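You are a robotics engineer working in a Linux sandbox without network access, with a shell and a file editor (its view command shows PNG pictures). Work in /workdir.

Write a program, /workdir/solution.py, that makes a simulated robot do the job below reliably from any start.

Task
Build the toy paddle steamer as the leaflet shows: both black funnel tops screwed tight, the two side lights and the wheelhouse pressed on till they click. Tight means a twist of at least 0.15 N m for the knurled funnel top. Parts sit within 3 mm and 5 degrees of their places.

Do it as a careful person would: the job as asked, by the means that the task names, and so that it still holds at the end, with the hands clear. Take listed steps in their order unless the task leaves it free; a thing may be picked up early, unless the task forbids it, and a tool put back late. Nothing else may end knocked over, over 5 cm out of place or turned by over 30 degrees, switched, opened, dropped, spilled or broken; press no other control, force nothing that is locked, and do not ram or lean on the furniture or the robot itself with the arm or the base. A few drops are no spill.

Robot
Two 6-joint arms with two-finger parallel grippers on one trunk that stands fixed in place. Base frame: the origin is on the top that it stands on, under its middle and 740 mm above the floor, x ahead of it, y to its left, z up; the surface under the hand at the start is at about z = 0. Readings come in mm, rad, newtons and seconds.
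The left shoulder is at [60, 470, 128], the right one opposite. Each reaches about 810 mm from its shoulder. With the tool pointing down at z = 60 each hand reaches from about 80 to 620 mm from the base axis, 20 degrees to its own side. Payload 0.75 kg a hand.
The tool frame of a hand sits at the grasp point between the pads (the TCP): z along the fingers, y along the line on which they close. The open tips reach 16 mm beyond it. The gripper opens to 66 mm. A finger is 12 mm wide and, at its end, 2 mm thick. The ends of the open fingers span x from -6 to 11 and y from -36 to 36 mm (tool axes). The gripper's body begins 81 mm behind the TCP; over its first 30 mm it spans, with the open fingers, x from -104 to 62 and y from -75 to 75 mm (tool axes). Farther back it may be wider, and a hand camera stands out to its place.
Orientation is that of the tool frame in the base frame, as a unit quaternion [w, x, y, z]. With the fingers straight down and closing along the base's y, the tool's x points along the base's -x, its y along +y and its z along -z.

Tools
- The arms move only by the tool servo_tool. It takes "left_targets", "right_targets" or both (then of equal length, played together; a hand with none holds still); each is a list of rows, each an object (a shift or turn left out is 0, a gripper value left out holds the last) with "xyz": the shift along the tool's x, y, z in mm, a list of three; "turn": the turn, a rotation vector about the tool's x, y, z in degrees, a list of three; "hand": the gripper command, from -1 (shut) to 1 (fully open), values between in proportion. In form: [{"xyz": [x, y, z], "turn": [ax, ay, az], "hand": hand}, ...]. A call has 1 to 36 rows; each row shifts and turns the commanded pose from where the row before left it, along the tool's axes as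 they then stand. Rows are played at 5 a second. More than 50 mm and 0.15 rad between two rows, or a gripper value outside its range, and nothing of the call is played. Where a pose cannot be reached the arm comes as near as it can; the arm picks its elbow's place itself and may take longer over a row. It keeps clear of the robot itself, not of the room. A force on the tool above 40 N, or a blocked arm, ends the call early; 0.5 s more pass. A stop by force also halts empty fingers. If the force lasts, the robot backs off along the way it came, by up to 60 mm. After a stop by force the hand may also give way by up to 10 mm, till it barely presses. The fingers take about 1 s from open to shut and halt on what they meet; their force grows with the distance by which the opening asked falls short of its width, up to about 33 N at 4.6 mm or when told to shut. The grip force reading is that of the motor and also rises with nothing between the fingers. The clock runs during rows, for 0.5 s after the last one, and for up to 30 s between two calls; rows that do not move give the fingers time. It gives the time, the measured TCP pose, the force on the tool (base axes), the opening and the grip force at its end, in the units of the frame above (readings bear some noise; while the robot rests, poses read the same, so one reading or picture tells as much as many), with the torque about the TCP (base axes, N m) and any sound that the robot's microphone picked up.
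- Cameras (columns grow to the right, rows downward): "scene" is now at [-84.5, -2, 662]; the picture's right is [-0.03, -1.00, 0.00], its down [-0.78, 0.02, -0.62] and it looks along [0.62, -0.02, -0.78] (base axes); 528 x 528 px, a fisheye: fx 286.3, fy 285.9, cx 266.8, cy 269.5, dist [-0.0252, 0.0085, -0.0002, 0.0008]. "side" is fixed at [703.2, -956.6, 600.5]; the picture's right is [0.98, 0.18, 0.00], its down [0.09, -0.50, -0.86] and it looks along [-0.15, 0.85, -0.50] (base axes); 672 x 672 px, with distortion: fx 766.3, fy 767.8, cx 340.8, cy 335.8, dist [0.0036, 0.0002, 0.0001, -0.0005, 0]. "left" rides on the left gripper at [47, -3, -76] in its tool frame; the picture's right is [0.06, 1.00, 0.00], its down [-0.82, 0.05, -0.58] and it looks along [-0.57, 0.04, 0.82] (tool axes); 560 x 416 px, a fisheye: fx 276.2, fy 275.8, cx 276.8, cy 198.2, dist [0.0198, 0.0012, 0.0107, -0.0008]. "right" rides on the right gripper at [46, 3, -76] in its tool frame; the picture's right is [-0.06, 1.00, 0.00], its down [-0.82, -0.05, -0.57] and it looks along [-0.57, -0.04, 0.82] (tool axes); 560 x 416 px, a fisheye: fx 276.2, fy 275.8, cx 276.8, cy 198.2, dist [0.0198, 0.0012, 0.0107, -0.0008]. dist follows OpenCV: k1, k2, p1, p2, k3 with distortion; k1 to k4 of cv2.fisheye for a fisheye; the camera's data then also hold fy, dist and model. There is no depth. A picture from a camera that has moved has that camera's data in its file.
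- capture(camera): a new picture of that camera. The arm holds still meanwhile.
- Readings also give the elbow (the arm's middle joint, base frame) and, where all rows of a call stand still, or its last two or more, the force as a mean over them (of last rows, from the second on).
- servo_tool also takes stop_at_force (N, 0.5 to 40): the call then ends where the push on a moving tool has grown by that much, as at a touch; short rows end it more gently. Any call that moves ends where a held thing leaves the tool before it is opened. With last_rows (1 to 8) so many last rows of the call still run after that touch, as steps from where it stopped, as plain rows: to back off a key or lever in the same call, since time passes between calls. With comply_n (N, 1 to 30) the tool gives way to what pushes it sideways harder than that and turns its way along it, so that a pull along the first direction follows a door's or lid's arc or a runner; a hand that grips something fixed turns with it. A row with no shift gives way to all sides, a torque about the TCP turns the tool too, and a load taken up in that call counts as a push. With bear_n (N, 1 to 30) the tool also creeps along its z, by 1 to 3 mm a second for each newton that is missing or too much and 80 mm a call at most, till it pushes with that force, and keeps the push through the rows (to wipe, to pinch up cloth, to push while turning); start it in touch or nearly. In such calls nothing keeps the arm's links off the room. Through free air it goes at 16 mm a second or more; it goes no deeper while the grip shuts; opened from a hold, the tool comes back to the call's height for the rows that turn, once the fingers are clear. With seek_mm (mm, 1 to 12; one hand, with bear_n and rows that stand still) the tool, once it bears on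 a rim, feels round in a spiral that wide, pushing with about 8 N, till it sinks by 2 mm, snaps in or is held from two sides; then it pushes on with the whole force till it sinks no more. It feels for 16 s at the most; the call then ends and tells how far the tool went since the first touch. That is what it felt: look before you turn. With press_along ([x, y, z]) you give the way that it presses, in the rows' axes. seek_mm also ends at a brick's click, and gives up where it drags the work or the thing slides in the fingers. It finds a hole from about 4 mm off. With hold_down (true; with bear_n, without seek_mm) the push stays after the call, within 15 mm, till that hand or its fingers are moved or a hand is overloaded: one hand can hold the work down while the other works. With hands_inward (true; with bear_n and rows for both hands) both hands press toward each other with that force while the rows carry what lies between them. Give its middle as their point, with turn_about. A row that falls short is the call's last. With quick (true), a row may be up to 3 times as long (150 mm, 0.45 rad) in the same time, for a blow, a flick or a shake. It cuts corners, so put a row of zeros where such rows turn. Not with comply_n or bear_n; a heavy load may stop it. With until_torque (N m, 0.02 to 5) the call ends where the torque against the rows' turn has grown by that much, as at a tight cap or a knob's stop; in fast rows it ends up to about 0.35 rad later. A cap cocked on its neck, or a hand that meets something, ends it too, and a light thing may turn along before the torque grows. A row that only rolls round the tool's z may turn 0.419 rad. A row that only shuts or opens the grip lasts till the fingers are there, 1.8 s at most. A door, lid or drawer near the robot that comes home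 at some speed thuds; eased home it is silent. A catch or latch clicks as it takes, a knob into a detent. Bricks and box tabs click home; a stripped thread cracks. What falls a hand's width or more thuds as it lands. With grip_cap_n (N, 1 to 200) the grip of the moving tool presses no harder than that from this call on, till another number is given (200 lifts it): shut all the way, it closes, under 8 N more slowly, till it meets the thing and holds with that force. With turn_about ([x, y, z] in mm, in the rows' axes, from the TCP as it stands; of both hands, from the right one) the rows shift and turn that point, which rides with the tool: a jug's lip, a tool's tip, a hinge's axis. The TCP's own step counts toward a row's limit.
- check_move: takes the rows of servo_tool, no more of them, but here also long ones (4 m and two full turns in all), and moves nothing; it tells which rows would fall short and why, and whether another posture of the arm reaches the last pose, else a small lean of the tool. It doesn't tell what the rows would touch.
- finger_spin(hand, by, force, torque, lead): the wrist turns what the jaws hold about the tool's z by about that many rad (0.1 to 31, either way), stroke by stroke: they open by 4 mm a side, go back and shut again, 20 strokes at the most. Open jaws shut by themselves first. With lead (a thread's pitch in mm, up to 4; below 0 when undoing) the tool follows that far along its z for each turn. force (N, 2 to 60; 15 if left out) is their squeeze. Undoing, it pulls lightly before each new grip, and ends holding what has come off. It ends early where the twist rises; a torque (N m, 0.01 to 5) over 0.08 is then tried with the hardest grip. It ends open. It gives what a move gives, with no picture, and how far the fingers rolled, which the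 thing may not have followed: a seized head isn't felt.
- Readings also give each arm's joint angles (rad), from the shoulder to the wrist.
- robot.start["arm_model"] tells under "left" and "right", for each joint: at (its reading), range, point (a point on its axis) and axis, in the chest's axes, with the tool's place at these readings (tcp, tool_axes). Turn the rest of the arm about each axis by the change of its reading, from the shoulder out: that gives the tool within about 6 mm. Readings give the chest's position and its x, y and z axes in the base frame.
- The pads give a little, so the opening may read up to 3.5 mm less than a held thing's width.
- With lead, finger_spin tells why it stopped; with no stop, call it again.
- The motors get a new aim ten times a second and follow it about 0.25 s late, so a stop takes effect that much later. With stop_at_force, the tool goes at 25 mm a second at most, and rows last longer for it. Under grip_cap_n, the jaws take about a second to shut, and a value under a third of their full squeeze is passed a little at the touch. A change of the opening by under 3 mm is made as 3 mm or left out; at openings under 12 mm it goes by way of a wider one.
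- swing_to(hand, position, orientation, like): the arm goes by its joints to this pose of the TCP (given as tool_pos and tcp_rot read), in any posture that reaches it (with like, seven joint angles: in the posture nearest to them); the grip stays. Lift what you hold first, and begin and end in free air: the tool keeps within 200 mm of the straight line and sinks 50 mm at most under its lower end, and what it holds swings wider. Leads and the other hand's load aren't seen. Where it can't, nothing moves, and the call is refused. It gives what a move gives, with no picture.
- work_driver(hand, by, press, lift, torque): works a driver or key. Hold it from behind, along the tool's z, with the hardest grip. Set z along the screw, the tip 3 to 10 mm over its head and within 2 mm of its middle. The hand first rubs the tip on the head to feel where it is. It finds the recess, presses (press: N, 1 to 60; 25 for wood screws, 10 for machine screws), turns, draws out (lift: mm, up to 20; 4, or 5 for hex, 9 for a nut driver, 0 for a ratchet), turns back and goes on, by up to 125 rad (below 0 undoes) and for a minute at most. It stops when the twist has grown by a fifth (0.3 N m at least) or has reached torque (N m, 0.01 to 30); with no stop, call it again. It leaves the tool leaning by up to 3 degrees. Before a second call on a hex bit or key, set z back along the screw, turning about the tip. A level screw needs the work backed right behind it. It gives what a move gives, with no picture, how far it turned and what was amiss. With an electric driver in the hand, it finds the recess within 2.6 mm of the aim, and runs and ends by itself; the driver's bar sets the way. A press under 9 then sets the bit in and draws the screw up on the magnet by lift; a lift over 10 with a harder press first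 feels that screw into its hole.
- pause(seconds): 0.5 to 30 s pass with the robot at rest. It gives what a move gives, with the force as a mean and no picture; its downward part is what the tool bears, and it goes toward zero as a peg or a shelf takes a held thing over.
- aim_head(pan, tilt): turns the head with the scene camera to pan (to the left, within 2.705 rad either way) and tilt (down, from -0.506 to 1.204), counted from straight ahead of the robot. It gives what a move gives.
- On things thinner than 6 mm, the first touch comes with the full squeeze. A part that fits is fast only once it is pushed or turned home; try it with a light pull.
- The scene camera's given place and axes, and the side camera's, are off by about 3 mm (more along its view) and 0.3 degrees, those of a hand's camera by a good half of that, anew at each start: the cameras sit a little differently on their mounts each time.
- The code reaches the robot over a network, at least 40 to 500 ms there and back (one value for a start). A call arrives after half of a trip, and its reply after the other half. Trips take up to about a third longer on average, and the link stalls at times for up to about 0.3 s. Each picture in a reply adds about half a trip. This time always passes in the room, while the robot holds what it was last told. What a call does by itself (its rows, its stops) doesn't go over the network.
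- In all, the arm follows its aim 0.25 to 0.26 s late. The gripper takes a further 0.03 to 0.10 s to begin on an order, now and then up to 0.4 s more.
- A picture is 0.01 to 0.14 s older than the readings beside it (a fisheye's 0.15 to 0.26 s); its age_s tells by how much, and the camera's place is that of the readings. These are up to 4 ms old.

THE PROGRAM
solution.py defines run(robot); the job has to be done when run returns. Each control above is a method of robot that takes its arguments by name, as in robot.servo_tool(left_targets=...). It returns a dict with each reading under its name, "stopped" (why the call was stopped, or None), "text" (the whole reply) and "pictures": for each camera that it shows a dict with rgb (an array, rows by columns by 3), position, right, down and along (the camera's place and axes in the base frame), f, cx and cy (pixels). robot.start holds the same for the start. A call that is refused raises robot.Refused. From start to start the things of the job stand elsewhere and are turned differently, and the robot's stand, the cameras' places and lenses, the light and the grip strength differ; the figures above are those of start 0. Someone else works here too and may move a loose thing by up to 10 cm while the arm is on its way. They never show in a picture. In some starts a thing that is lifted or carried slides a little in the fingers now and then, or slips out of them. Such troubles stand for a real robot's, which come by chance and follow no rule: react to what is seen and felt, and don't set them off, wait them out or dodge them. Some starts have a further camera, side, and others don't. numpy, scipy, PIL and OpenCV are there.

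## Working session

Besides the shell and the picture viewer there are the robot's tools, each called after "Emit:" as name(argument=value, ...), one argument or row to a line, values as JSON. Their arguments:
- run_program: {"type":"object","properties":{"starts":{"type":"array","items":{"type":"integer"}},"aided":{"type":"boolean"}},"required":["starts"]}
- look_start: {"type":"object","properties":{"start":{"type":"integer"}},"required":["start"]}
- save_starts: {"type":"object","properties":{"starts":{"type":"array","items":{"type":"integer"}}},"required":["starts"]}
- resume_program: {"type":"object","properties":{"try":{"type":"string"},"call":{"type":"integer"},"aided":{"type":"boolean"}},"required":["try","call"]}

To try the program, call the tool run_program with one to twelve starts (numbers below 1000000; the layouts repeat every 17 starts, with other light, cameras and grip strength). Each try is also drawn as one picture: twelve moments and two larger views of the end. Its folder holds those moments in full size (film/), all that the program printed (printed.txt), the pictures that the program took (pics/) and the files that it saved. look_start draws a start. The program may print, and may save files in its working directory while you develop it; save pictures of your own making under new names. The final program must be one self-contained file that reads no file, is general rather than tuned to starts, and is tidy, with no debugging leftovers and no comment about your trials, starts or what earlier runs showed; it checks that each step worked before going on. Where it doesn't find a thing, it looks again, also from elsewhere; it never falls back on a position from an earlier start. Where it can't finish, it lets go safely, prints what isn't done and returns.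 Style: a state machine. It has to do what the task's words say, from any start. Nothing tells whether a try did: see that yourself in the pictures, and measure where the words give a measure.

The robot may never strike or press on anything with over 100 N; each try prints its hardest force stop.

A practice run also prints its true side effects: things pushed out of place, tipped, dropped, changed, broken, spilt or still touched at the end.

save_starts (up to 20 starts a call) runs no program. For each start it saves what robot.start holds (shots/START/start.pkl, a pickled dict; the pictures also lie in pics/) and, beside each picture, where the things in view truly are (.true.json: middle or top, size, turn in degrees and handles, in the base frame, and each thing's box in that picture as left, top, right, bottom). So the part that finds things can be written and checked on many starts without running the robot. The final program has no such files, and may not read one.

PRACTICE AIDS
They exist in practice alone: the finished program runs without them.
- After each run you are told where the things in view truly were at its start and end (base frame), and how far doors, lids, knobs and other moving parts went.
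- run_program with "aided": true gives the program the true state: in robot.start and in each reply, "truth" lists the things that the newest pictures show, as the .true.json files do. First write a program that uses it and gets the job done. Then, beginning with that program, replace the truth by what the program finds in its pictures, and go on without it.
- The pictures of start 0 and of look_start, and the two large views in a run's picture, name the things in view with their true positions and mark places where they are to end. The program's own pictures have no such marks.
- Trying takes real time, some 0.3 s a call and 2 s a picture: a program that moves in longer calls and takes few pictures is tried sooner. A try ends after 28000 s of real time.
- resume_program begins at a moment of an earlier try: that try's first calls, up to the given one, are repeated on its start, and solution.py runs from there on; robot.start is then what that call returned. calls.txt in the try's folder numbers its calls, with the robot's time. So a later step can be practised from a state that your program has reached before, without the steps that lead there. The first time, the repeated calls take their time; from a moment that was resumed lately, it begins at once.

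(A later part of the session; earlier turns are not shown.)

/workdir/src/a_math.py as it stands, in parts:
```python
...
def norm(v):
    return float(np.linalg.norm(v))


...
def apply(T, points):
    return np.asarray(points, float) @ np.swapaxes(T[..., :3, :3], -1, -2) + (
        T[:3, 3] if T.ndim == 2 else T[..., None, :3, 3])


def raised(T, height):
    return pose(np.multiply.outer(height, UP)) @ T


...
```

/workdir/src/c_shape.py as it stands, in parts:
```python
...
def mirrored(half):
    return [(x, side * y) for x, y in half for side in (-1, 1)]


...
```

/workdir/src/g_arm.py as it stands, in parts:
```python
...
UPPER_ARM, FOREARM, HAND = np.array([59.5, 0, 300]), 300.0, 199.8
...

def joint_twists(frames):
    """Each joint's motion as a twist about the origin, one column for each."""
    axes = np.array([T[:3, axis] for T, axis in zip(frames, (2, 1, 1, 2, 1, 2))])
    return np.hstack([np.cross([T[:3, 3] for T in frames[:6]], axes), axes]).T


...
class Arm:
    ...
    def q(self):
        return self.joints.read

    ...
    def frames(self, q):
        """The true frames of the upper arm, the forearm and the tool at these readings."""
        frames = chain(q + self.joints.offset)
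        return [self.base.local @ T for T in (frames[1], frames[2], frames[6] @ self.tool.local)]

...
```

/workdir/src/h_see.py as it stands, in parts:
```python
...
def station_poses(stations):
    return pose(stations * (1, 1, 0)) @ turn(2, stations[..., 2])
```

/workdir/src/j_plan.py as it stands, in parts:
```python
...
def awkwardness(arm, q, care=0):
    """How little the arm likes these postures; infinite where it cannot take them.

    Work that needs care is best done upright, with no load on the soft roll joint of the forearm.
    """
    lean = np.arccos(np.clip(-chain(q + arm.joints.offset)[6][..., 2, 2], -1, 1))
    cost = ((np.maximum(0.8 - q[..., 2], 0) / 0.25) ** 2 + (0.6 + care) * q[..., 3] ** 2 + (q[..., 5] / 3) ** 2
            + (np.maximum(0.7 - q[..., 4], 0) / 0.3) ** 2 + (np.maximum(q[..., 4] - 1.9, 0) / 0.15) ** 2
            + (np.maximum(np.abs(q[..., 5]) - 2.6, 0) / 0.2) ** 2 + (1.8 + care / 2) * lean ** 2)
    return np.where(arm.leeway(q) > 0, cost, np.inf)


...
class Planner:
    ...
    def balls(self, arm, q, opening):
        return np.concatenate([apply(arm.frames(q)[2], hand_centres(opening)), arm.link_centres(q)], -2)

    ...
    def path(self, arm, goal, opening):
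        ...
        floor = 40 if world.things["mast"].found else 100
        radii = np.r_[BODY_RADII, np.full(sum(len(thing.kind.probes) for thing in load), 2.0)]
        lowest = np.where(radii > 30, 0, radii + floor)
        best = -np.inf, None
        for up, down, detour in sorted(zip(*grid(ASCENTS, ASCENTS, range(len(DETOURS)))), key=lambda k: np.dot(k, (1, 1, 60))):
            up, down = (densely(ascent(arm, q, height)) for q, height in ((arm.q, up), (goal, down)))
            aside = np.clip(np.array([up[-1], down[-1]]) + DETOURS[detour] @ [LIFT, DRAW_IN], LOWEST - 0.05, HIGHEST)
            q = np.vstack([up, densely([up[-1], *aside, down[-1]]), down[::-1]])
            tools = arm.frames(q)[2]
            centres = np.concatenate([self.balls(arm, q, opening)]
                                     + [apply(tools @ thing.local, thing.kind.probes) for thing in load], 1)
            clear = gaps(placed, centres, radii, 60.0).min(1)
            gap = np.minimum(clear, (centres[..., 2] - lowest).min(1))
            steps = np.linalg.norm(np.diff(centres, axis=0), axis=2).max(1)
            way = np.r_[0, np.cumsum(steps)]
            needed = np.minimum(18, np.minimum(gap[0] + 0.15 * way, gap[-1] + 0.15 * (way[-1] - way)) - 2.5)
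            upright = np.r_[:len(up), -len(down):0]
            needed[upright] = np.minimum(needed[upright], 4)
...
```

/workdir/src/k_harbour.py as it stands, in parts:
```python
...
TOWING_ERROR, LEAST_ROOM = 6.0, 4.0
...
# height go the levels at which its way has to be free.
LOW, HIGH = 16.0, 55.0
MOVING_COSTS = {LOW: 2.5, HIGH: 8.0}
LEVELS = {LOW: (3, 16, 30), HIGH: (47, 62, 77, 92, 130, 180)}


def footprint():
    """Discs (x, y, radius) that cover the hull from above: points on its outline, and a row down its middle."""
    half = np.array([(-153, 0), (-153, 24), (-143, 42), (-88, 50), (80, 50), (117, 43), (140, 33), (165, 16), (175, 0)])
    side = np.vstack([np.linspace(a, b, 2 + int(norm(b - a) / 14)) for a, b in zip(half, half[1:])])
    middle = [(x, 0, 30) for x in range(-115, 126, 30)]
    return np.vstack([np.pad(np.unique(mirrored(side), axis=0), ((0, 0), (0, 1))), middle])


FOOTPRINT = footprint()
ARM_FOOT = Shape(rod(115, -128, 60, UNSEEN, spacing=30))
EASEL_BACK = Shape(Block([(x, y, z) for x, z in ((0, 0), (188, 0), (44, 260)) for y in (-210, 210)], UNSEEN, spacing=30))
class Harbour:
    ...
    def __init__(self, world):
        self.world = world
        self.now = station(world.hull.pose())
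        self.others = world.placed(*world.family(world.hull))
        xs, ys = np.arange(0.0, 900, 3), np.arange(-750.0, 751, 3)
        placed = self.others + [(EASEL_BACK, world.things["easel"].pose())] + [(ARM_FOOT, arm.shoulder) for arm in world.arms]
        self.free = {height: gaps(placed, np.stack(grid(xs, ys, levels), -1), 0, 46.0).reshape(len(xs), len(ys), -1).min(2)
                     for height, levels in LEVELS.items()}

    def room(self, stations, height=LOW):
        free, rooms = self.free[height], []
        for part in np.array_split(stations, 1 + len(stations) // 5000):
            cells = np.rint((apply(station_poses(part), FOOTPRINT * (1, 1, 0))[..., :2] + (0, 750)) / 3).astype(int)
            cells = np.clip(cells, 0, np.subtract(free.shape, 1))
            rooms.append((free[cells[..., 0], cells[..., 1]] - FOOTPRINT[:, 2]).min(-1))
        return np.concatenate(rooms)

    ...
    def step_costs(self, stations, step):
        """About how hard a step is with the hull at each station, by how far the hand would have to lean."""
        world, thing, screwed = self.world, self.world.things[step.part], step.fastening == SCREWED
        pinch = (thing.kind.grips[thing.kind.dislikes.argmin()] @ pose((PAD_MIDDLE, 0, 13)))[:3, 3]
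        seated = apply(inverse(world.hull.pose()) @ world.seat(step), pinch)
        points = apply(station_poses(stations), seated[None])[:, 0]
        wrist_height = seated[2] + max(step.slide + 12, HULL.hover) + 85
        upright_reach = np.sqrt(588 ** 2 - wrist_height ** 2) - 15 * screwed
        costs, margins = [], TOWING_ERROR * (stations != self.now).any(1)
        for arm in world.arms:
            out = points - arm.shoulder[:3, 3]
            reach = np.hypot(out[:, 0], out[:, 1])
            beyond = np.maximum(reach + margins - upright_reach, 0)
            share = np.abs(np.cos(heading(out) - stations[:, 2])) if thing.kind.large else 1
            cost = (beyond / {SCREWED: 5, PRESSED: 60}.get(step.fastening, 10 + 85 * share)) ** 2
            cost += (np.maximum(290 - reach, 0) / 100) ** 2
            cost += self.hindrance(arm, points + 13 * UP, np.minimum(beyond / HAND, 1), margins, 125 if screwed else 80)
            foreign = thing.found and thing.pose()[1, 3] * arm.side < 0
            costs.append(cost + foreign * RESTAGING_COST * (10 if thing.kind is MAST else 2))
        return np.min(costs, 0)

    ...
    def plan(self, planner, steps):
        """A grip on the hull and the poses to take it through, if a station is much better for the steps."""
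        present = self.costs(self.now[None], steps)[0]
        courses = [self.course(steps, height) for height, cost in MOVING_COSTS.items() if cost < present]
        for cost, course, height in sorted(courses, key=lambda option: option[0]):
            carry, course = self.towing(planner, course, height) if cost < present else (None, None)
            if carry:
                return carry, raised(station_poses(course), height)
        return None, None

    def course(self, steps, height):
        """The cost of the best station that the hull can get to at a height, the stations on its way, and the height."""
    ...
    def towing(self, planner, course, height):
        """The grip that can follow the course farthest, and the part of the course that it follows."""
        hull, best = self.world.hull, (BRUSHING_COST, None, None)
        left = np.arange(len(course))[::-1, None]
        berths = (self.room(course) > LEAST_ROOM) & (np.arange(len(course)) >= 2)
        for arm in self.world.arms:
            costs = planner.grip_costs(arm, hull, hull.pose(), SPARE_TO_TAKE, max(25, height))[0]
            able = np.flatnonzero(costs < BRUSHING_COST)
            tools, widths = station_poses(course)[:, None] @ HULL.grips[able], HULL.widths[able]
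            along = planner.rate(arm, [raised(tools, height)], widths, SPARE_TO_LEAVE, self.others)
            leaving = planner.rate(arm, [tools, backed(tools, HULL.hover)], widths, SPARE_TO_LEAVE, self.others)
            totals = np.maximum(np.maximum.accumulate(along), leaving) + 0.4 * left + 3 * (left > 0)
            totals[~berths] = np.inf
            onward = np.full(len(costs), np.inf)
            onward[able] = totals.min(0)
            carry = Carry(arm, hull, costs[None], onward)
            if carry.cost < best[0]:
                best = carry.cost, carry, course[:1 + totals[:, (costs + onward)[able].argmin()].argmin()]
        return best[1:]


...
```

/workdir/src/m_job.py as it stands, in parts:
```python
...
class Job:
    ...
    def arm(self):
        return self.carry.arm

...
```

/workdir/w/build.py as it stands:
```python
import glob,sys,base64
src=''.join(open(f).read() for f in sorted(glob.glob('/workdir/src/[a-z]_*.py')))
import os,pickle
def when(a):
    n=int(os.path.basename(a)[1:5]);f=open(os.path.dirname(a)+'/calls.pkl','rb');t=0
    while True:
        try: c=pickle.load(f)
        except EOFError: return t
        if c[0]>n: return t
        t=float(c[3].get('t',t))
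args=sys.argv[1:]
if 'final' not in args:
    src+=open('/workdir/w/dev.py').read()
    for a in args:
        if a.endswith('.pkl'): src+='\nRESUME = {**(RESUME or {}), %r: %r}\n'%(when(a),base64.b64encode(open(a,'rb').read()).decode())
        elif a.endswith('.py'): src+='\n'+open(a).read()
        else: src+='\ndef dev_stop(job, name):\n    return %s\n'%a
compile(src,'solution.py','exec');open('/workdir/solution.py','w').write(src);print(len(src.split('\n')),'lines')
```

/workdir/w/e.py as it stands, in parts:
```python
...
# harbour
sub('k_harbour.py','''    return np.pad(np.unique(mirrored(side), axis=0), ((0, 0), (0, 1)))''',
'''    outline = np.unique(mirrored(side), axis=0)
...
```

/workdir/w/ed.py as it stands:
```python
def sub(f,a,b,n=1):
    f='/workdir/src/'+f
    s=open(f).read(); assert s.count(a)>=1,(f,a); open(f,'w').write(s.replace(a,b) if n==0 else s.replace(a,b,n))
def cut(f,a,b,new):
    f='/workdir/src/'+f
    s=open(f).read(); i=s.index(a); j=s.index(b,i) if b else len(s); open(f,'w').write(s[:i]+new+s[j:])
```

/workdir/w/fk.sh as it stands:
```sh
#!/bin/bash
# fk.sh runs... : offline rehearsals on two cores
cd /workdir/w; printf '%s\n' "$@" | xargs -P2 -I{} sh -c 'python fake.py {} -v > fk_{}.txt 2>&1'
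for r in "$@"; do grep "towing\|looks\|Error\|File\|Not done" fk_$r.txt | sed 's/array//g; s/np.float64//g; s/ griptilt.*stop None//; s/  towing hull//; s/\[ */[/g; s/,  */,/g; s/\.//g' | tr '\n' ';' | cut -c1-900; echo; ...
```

```bash
cd /workdir/w; for r in 014_start16 021_start17 011_start1 011_start4; do grep "course" fk_$r.txt | sed 's/array//g; s/\[ */[/g; s/,  */,/g; s/\.[],]/ /g' | head -9 | cut -c1-100; echo; done
```

```text
  course 16.0 (12,[([548 -83 -31 ),([500 -215 -31 )]) cost 25.0 now 52.1 0.9s
  course 55.0 (12,[([548 -83 -31 ),([500 -215 -31 )]) cost 30.5 now 52.1 0.9s
  course 16.0 (32,[([500 -216 -32 ),([512 -24 149 )]) cost 44.6 now 78.9 0.9s
  course 55.0 (32,[([500 -216 -32 ),([500 -12 149 )]) cost 50.0 now 78.9 1.0s
  course 16.0 (5,[([512 -59 136 ),([500 -11 148 )]) cost 41.9 now 44.9 0.8s
  course 16.0 (12,[([499 -11 148 ),([415 -83 94 )]) cost 35.9 now 241.3 0.8s
  course 55.0 (11,[([499 -11 148 ),([415 -83 94 )]) cost 41.2 now 241.3 0.9s
  course 16.0 (5,[([416 -83 94 ),([404 -131 88 )]) cost 30.6 now 40.1 0.9s
  course 55.0 (5,[([416 -83 94 ),([404 -131 88 )]) cost 36.0 now 40.1 0.9s

  course 16.0 (14,[([537 -33 143 ),([381 -21 83 )]) cost 17.5 now 67.5 0.9s
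  course 55.0 (14,[([537 -33 143 ),([381 -21 83 )]) cost 23.0 now 67.5 0.9s
  course 16.0 (18,[([380 -21 83 ),([512 99 179 )]) cost 36.1 now 43.2 0.9s
  course 55.0 (17,[([380 -21 83 ),([512 99 179 )]) cost 41.5 now 43.2 1.0s
  course 55.0 (46,[([511 99 179 ),([307 351 305 )]) cost 28.8 now 28.9 0.9s

  course 16.0 (26,[([534 -60 -156 ),([438 36 -300 )]) cost 19.0 now 28.6 1.1s
  course 55.0 (25,[([534 -60 -156 ),([438 36 -300 )]) cost 24.5 now 28.6 1.1s
  course 16.0 (7,[([496 -32 90 ),([436 40 54 )]) cost 16.9 now 25.0 1.1s
  course 55.0 (7,[([496 -32 90 ),([436 40 54 )]) cost 22.4 now 25.0 1.1s
  course 16.0 (10,[([436 40 53 ),([376 -32 89 )]) cost 8.7 now 9.0 1.0s
  course 16.0 (16,[([375 -32 89 ),([519 76 173 )]) cost 36.1 now 46.0 0.9s
  course 55.0 (15,[([375 -32 89 ),([519 76 173 )]) cost 41.6 now 46.0 0.9s
  course 16.0 (18,[([519 77 173 ),([363 -43 83 )]) cost 45.2 now 194.7 0.8s
  course 55.0 (45,[([519 77 173 ),([339 353 281 )]) cost 17.0 now 194.7 0.8s

  course 16.0 (21,[([521 -37 -43 ),([437 -1 77 )]) cost 12.7 now 68.6 0.9s
  course 55.0 (21,[([521 -37 -43 ),([437 -1 77 )]) cost 18.2 now 68.6 0.9s
  course 16.0 (7,[([436 -0 77 ),([376 36 83 )]) cost 32.4 now 36.6 0.9s
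  course 16.0 (9,[([375 35 83 ),([387 107 101 )]) cost 14.6 now 23.0 0.9s
  course 55.0 (51,[([375 35 83 ),([339 335 -79 )]) cost 13.4 now 23.0 0.9s
```

```bash
cd /workdir/w; python - <<'E'
from ed import *
cut('k_harbour.py','def footprint():','ARM_FOOT','''def footprint():
    """Points that cover the hull from above."""
    half = np.array([(-153, 0), (-153, 24), (-143, 42), (-88, 50), (80, 50), (117, 43), (140, 33), (165, 16), (175, 0)])
    side = np.vstack([np.linspace(a, b, 2 + int(norm(b - a) / 14)) for a, b in zip(half, half[1:])])
    points = np.vstack([np.multiply(mirrored(side), scale) for scale in ((1, 1), (0.92, 0.6), (0.9, 0.2))])
    return np.pad(np.unique(points, axis=0), ((0, 0), (0, 1)))


FOOTPRINT = footprint()
''')
sub('k_harbour.py',', 0, 46.0).reshape',', 0).reshape')
sub('k_harbour.py','apply(station_poses(part), FOOTPRINT * (1, 1, 0))','apply(station_poses(part), FOOTPRINT)')
sub('k_harbour.py','rooms.append((free[cells[..., 0], cells[..., 1]] - FOOTPRINT[:, 2]).min(-1))','rooms.append(free[cells[..., 0], cells[..., 1]].min(-1))')
sub('k_harbour.py','16.0, 55.0','16.0, 60.0')
sub('k_harbour.py','(47, 62, 77, 92, 130, 180)','(56, 72, 90, 130, 180)')
E
./fk.sh 014_start13 021_start17 014_start16 011_start4 011_start1 011_start2
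```

```text
 right cost 95 lean 30 (17,[([474,-27,-99]),([522,-75,-3])]); right cost 24 lean 30 (8,[([522,-75,-3]),([498,-123,39])]); left cost 94 lean 60 (53,[([499,-124,39]),([307,356,27])]);014_start13 t 901 looks 121 cpu 145 T T boiR2 padR1 s s greR3 s redL8 decR3 cabR2 rooR1 T afuL1 ffuL1 atoL1 ftoL1 wheL1 saiL1 capL2 lifL5 masL1 {('life ring','take','small tray'): (-12)};

 right cost 18 lean 20 (14,[([537,-33,143]),([381,-21,83])]); left cost 30 lean 30 (49,[([380,-21,83]),([272,363,29])]);021_start17 t 861 looks 119 cpu 132 T boiR2 padR1 s greL3 s redL1 decR3 cabR1 rooR1 T afuL1 ffuL1 atoL1 s ftoL1 wheL1 saiL1 capL2 lifL2 masL1 {('life ring','release','deck'): (-05)};

 right cost 18 lean 20 (12,[([548,-83,-31]),([500,-215,-31])]); right cost 193 lean 20 (16,[([500,-216,-32]),([484,-36,-44])]); left cost 40 lean 40 (36,[([483,-35,-43]),([279,313,17])]);014_start16 t 873 looks 117 cpu 130 T boiR2 padR1 s greR2 s redR3 decR3 cabR1 rooR1 T T afuL1 ffuL1 atoL1 ftoL1 wheL1 saiL2 capL2 lifL3 masL1 {('life ring','insert','deck'): (-08),('life ring','release','deck'): (-08)};

 right cost 40 lean 30 (21,[([521,-37,-43]),([437,-1,77])]); left cost 20 lean 20 (47,[([436,-0,77]),([292,360,41])]);011_start4 t 827 looks 115 cpu 108 T boiR2 padR1 greL10 s s redL1 decR5 cabR3 rooR2 T afuL1 ffuL1 atoL1 ftoL2 wheL1 saiL2 capL2 lifL2 masL1 {('red light','take','hull'): (-08),('red light','take','small tray'): (-05)};

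 right cost 81 lean 30 (20,[([534,-60,-156]),([497,-33,-270])]); left cost 22 lean 30 (7,[([496,-32,90]),([436,40,54])]); left cost 16 lean 20 (10,[([436,40,53]),([376,-32,89])]); left cost 34 lean 30 (52,[([375,-32,89]),([267,364,29])]);011_start1 t 982 looks 129 cpu 141 T T boiR3 padR1 s greL3 s s redL1 T decR3 cabR1 rooR1 T afuL1 ffuL1 atoL1 s ftoL1 wheL1 saiL1 capL2 lifL2 masL1 ;

 right cost 35 lean 20 (18,[([499,-86,-8]),([379,-110,88])]); left cost 26 lean 30 (32,[([379,-110,88]),([259,214,58])]);011_start2 t 898 looks 122 cpu 141 T boiR2 padR1 s greL2 s redL1 decR3 cabR5 rooR1 T afuL1 ffuL1 atoL1 RAKE s ftoL2 wheL4 saiL1 capL2 lifL2 masL1 {('green light','take','small tray'): (-07),('fore top','rake','fore top'): (-86)};
```

```bash
cd /workdir/w; python - <<'E'
from ed import *
sub('k_harbour.py','+ 0.4 * left + 3 * (left > 0)','+ 4 * left / len(course) + 2.5 * (left > 0)')
sub('k_harbour.py','''                return carry, raised(station_poses(course), height)
''','''                return carry, raised(station_poses(course), LOW if self.room(course[2:]).min() > LEAST_ROOM else height)
''')
E
./fk.sh 014_start13 014_start16 014_start6 014_start7 011_start3 014_start8 014_start9 014_start11
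```

```text
 right cost 62 lean 20 (12,[([474,-27,-99]),([506,-60,-33])]); right cost 23 lean 30 (13,[([507,-60,-33]),([495,-120,39])]); right cost 79 lean 20 (4,[([495,-121,39]),([495,-85,39])]); left cost 54 lean 50 (49,[([495,-85,39]),([303,359,27])]);014_start13 t 914 looks 123 cpu 144 T T boiR2 padR2 s s greR3 s redL8 decR3 cabR2 rooR1 T T afuL1 ffuL1 atoL1 ftoL1 wheL1 saiL1 capL2 lifL5 masL1 {('life ring','take','small tray'): (-12)};

 right cost 18 lean 20 (12,[([548,-83,-31]),([500,-215,-31])]); right cost 71 lean 20 (14,[([500,-216,-32]),([487,-60,-44])]); left cost 45 lean 30 (41,[([487,-60,-43]),([283,312,17])]);014_start16 t 870 looks 117 cpu 127 T boiR2 padR1 s greR2 s redR3 decR3 cabR1 rooR1 T T afuL1 ffuL1 atoL1 ftoL1 wheL1 saiL2 capL2 lifL3 masL1 {('life ring','insert','deck'): (-08),('life ring','release','deck'): (-09)};

 left cost 24 lean 30 (13,[([478,-15,12]),([358,-27,84])]); left cost 14 lean 10 (34,[([358,-28,84]),([286,320,48])]);014_start6 t 810 looks 115 cpu 74 T boiR2 padR2 s greL1 s redL1 decR3 cabR2 rooR1 T afuL1 ffuL1 atoL1 ftoL1 wheL1 saiL2 capL1 lifL2 masL1 ;

 right cost 21 lean 20 (11,[([490,-48,86]),([370,-12,86])]); left cost 22 lean 20 (50,[([371,-11,86]),([275,361,26])]);014_start7 t 941 looks 129 cpu 159 T boiR2 padR2 s s greL1 s redL1 decR3 s cabR1 rooR1 T afuL1 ffuL1 atoL1 s ftoL1 wheL1 saiL2 capL2 lifL2 masL1 {('sailor','insert','easel'): (-504),('captain','inspect','easel'): (-461)};

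 right cost 22 lean 20 (17,[([544,-36,-169]),([376,0,-265])]); left cost 15 lean 10 (35,[([376,1,95]),([304,361,47])]);011_start3 t 818 looks 115 cpu 97 T boiR2 padR1 s s greL1 redL2 decR4 cabR2 rooR2 T afuL1 ffuL1 atoL1 ftoL1 wheL1 saiL2 capL2 lifL2 masL1 ;

 left cost 15 lean 20 (11,[([500,49,30]),([380,25,90])]); left cost 74 lean 10 (6,[([380,24,90]),([411,24,60])]); left cost 48 lean 30 (52,[([412,25,60]),([364,361,-90])]);014_start8 t 871 looks 120 cpu 113 T boiR2 padR2 s greL1 s s redL1 decR4 cabR2 rooR2 T T afuL1 ffuL1 atoL1 ftoL1 wheL1 saiL1 capL2 lifL2 masL1 {('green light','take','mast'): (-09)};

 left cost 15 lean 10 (20,[([482,128,-19]),([350,20,89])]); left cost 12 lean 0 (10,[([349,20,89]),([421,128,59])]);014_start9 t 857 looks 122 cpu 126 T s boiR5 padR2 s greL2 s s redL1 decR4 cabR3 rooR1 T afuL1 ffuL1 atoL1 ftoL1 wheL1 saiL1 capL2 lifL2 masL1 ;

 right cost 43 lean 30 (21,[([560,-29,-25]),([368,67,89])]); left cost 12 lean 0 (6,[([367,67,89]),([379,103,101])]); left cost 21 lean 0 (10,[([380,104,101]),([380,200,101])]);014_start11 t 837 looks 115 cpu 100 T boiR2 padR2 s greL1 s redL1 decR4 cabR2 rooR3 T afuL1 ffuL1 T atoL1 ftoL1 wheL1 saiL1 capL2 lifL2 masL1 {('green light','take','small tray'): (-10)};
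```

```bash
cd /workdir/w; tail -1 fk_014_start7.txt | cut -c200-400; grep -n "INSERT sailor" -B8 -A22 fk_014_start7.txt | cut -c1-140
```

```text
aptain', 'inspect', 'easel'): np.float64(-46.1)}
518-TAKE sailor
519-    travel l 4 at [570. 338.  68.] q [-28  45 153   4  81   3] off [-0.42 -1.88 -4.25] bias [ 3 -2  0  0  0  1]
520-    slide l by [  9.54  -0.51 -21.05] off [0.38 1.27 0.89] ang 2 F 0
521-    settled 1.5 in 0 off [0.38 1.27 0.89] ang 2
522-    slide l by [  5.7   -2.86 -17.76] off [0.2  0.63 0.45] ang 1 F 0
523-    settled 0.9 in 0 off [0.2  0.63 0.45] ang 1
524-    fingers 0.0 -> 17.0
525-    slide l by [-0. -0. 25.] off [-0.05 -0.08 -0.  ] ang 0 F 0
526:INSERT sailor
527-    travel l 42 at [212. 331.  91.] q [-109  -49  255   44  100 -145] off [1.03 0.46 0.82] bias [-1  0  0  0  0  0]
528-    slide l by [-1.03 -0.46 -8.82] off [-0.18 -0.09 -0.12] ang 1 F 0
529-    settled 1.5 in 0 off [-0.18 -0.08 -0.12] ang 1
530-    settled 1.5 in 0 off [-0.18 -0.08 -0.12] ang 1
531-    slide l by [ 0.18  0.09 -3.38] off [-0.16 -0.12 -0.06] ang 1 F 0
532-    settled 0.5 in 0 off [-0.16 -0.11 -0.06] ang 1
533-    slide l by [-0.   -0.   -7.44] off [-0.01  0.01 -0.03] ang 0 F 0 touch
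534-    slide l by [ 0.17  0.1  -4.17] off [-0.14 -0.12 -0.03] ang 1 F 0 touch
535-  lower from 7.7 to 0.0 True h -1.5 xy [-0.14 -0.12]
536-RELEASE sailor
537-    fingers 26.5 -> 26.5
538-    slide l by [-15.12  -3.02  42.27] off [-0.01  0.01 -0.03] ang 1 F 0
539-VERIFY sailor
540-  seated True [0. 0. 0.] 0.0
541-CHOOSE captain
542-INSPECT captain
543-    travel l 33 at [627. 369. 155.] q [-20  58 100   5 124   2] off [-0.81 -0.78  1.38] bias [ 0  1 -1  0  0  0]
544-  plan captain left cost 2.2 lean 21 griptilt 20 w 18.5 at [663. 358.  28.] stop None 0.8s
545-TAKE captain
546-    travel l 20 at [649. 353.  71.] q [-31  77  95  33 118 227] off [-0.86  3.07  1.24] bias [-1  3 -3  0  0  0]
547-    slide l by [  9.21   1.76 -26.46] off [ 0.34 -0.67 -0.94] ang 1 F 0
548-    settled 1.5 in 0 off [ 0.34 -0.67 -0.94] ang 1
```

```bash
cd /workdir/w; python - <<'E'
from ed import *
sub('g_arm.py','''def joint_twists(frames):''','''def wrist_reach(q):
    """How far the wrist is in front of the arm's upright axis."""
    return (UPPER_ARM[0] * np.cos(q[..., 1]) + UPPER_ARM[2] * np.sin(q[..., 1])
            + FOREARM * np.sin(q[..., 1] + q[..., 2]))


def joint_twists(frames):''')
sub('j_plan.py','''+ (1.8 + care / 2) * lean ** 2)
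''','''+ (1.8 + care / 2) * lean ** 2
            + (np.maximum(220 - wrist_reach(q), 0) / 35) ** 2)
''')
sub('j_plan.py','''            tools = arm.frames(q)[2]
            centres = np.concatenate([self.balls(arm, q, opening)]''','''            if wrist_reach(q).min() < min(100, *wrist_reach(q[[0, -1]])):
                continue
            tools = arm.frames(q)[2]
            centres = np.concatenate([self.balls(arm, q, opening)]''')
sub('k_harbour.py','np.maximum(290 - reach, 0) / 100','np.maximum(290 - reach, 0) / 70')
E
./fk.sh 014_start7 021_start17 014_start10 014_start12 014_start14 014_start15
```

```text
 right cost 21 lean 20 (11,[([490,-48,86]),([370,-12,86])]); left cost 28 lean 20 (50,[([371,-11,86]),([275,361,26])]);014_start7 t 936 looks 129 cpu 155 T boiR2 padR2 s s greL1 s redL1 decR3 s cabR1 rooR1 T afuL1 ffuL1 atoL1 s ftoL1 wheL1 saiL2 capL2 lifL2 masL1 ;

 right cost 18 lean 20 (14,[([537,-33,143]),([381,-21,83])]); left cost 35 lean 30 (51,[([380,-21,83]),([296,363,35])]);021_start17 t 858 looks 119 cpu 119 T boiR2 padR1 s greL3 s redL1 decR3 cabR1 rooR1 T afuL1 ffuL1 atoL1 s ftoL1 wheL1 saiL1 capL2 lifL2 masL1 {('life ring','insert','deck'): (-05),('life ring','release','deck'): (-05)};

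 right cost 22 lean 30 (11,[([530,-47,108]),([410,1,84])]); left cost 76 lean 20 (8,[([410,2,84]),([436,2,42])]); left cost 36 lean 30 (42,[([436,2,42]),([316,338,-60])]); left cost 21 lean 0 (5,[([316,338,-60]),([340,326,-78])]);014_start10 t 875 looks 115 cpu 100 T boiR2 padR1 s greL3 s redL3 decR4 cabR2 rooR2 T T afuL1 ffuL1 T atoL1 ftoL1 wheL1 saiL2 capL2 lifL2 masL1 ;

 right cost 72 lean 30 (10,[([562,-14,-112]),([562,-14,-166])]); right cost 70 lean 30 (9,[([562,-13,-166]),([561,-14,-214])]); left cost 23 lean 30 (14,[([560,-14,146]),([428,-26,68])]); left cost 18 lean 20 (13,[([429,-25,68]),([429,83,134])]); left cost 12 lean 0 (9,[([429,83,134]),([381,119,110])]);014_start12 t 817 looks 113 cpu 100 T T T boiR2 padR2 greL2 s redL1 decR4 cabR7 rooR2 T afuL1 T ffuL1 atoL1 ftoL3 wheL1 saiL3 capL1 lifL4 masL1 ;

 right cost 12 lean 10 (18,[([515,-69,-145]),([395,-57,-247])]); left cost 17 lean 20 (12,[([397,-57,113]),([337,75,101])]);014_start14 t 817 looks 116 cpu 104 T boiR2 padR1 s s greL2 s redL1 decR4 cabR1 rooR1 T afuL1 ffuL1 atoL1 ftoL1 wheL1 saiL3 capL1 lifL1 masL1 ;

 left cost 25 lean 30 (24,[([513,31,-132]),([369,7,-270])]); left cost 13 lean 0 (10,[([369,6,90]),([369,114,102])]);014_start15 t 828 looks 117 cpu 106 T boiR2 padR2 s s greL1 s redL1 decR3 cabR2 rooR1 T afuL1 ffuL1 atoL1 ftoL1 wheL1 saiL4 capL2 lifL1 masL1 ;
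```

```bash
cd /workdir/w; python - <<'E'
from ed import *
sub('k_harbour.py','+ 4 * left / len(course) + 2.5 * (left > 0)','+ 7 * left / len(course) + 2 * (left > 0)')
E
python build.py "job.setbacks >= 12 or DEV['t'] > 2400"; cp -r ../src ../old/src_026
```

```text
2702 lines
```

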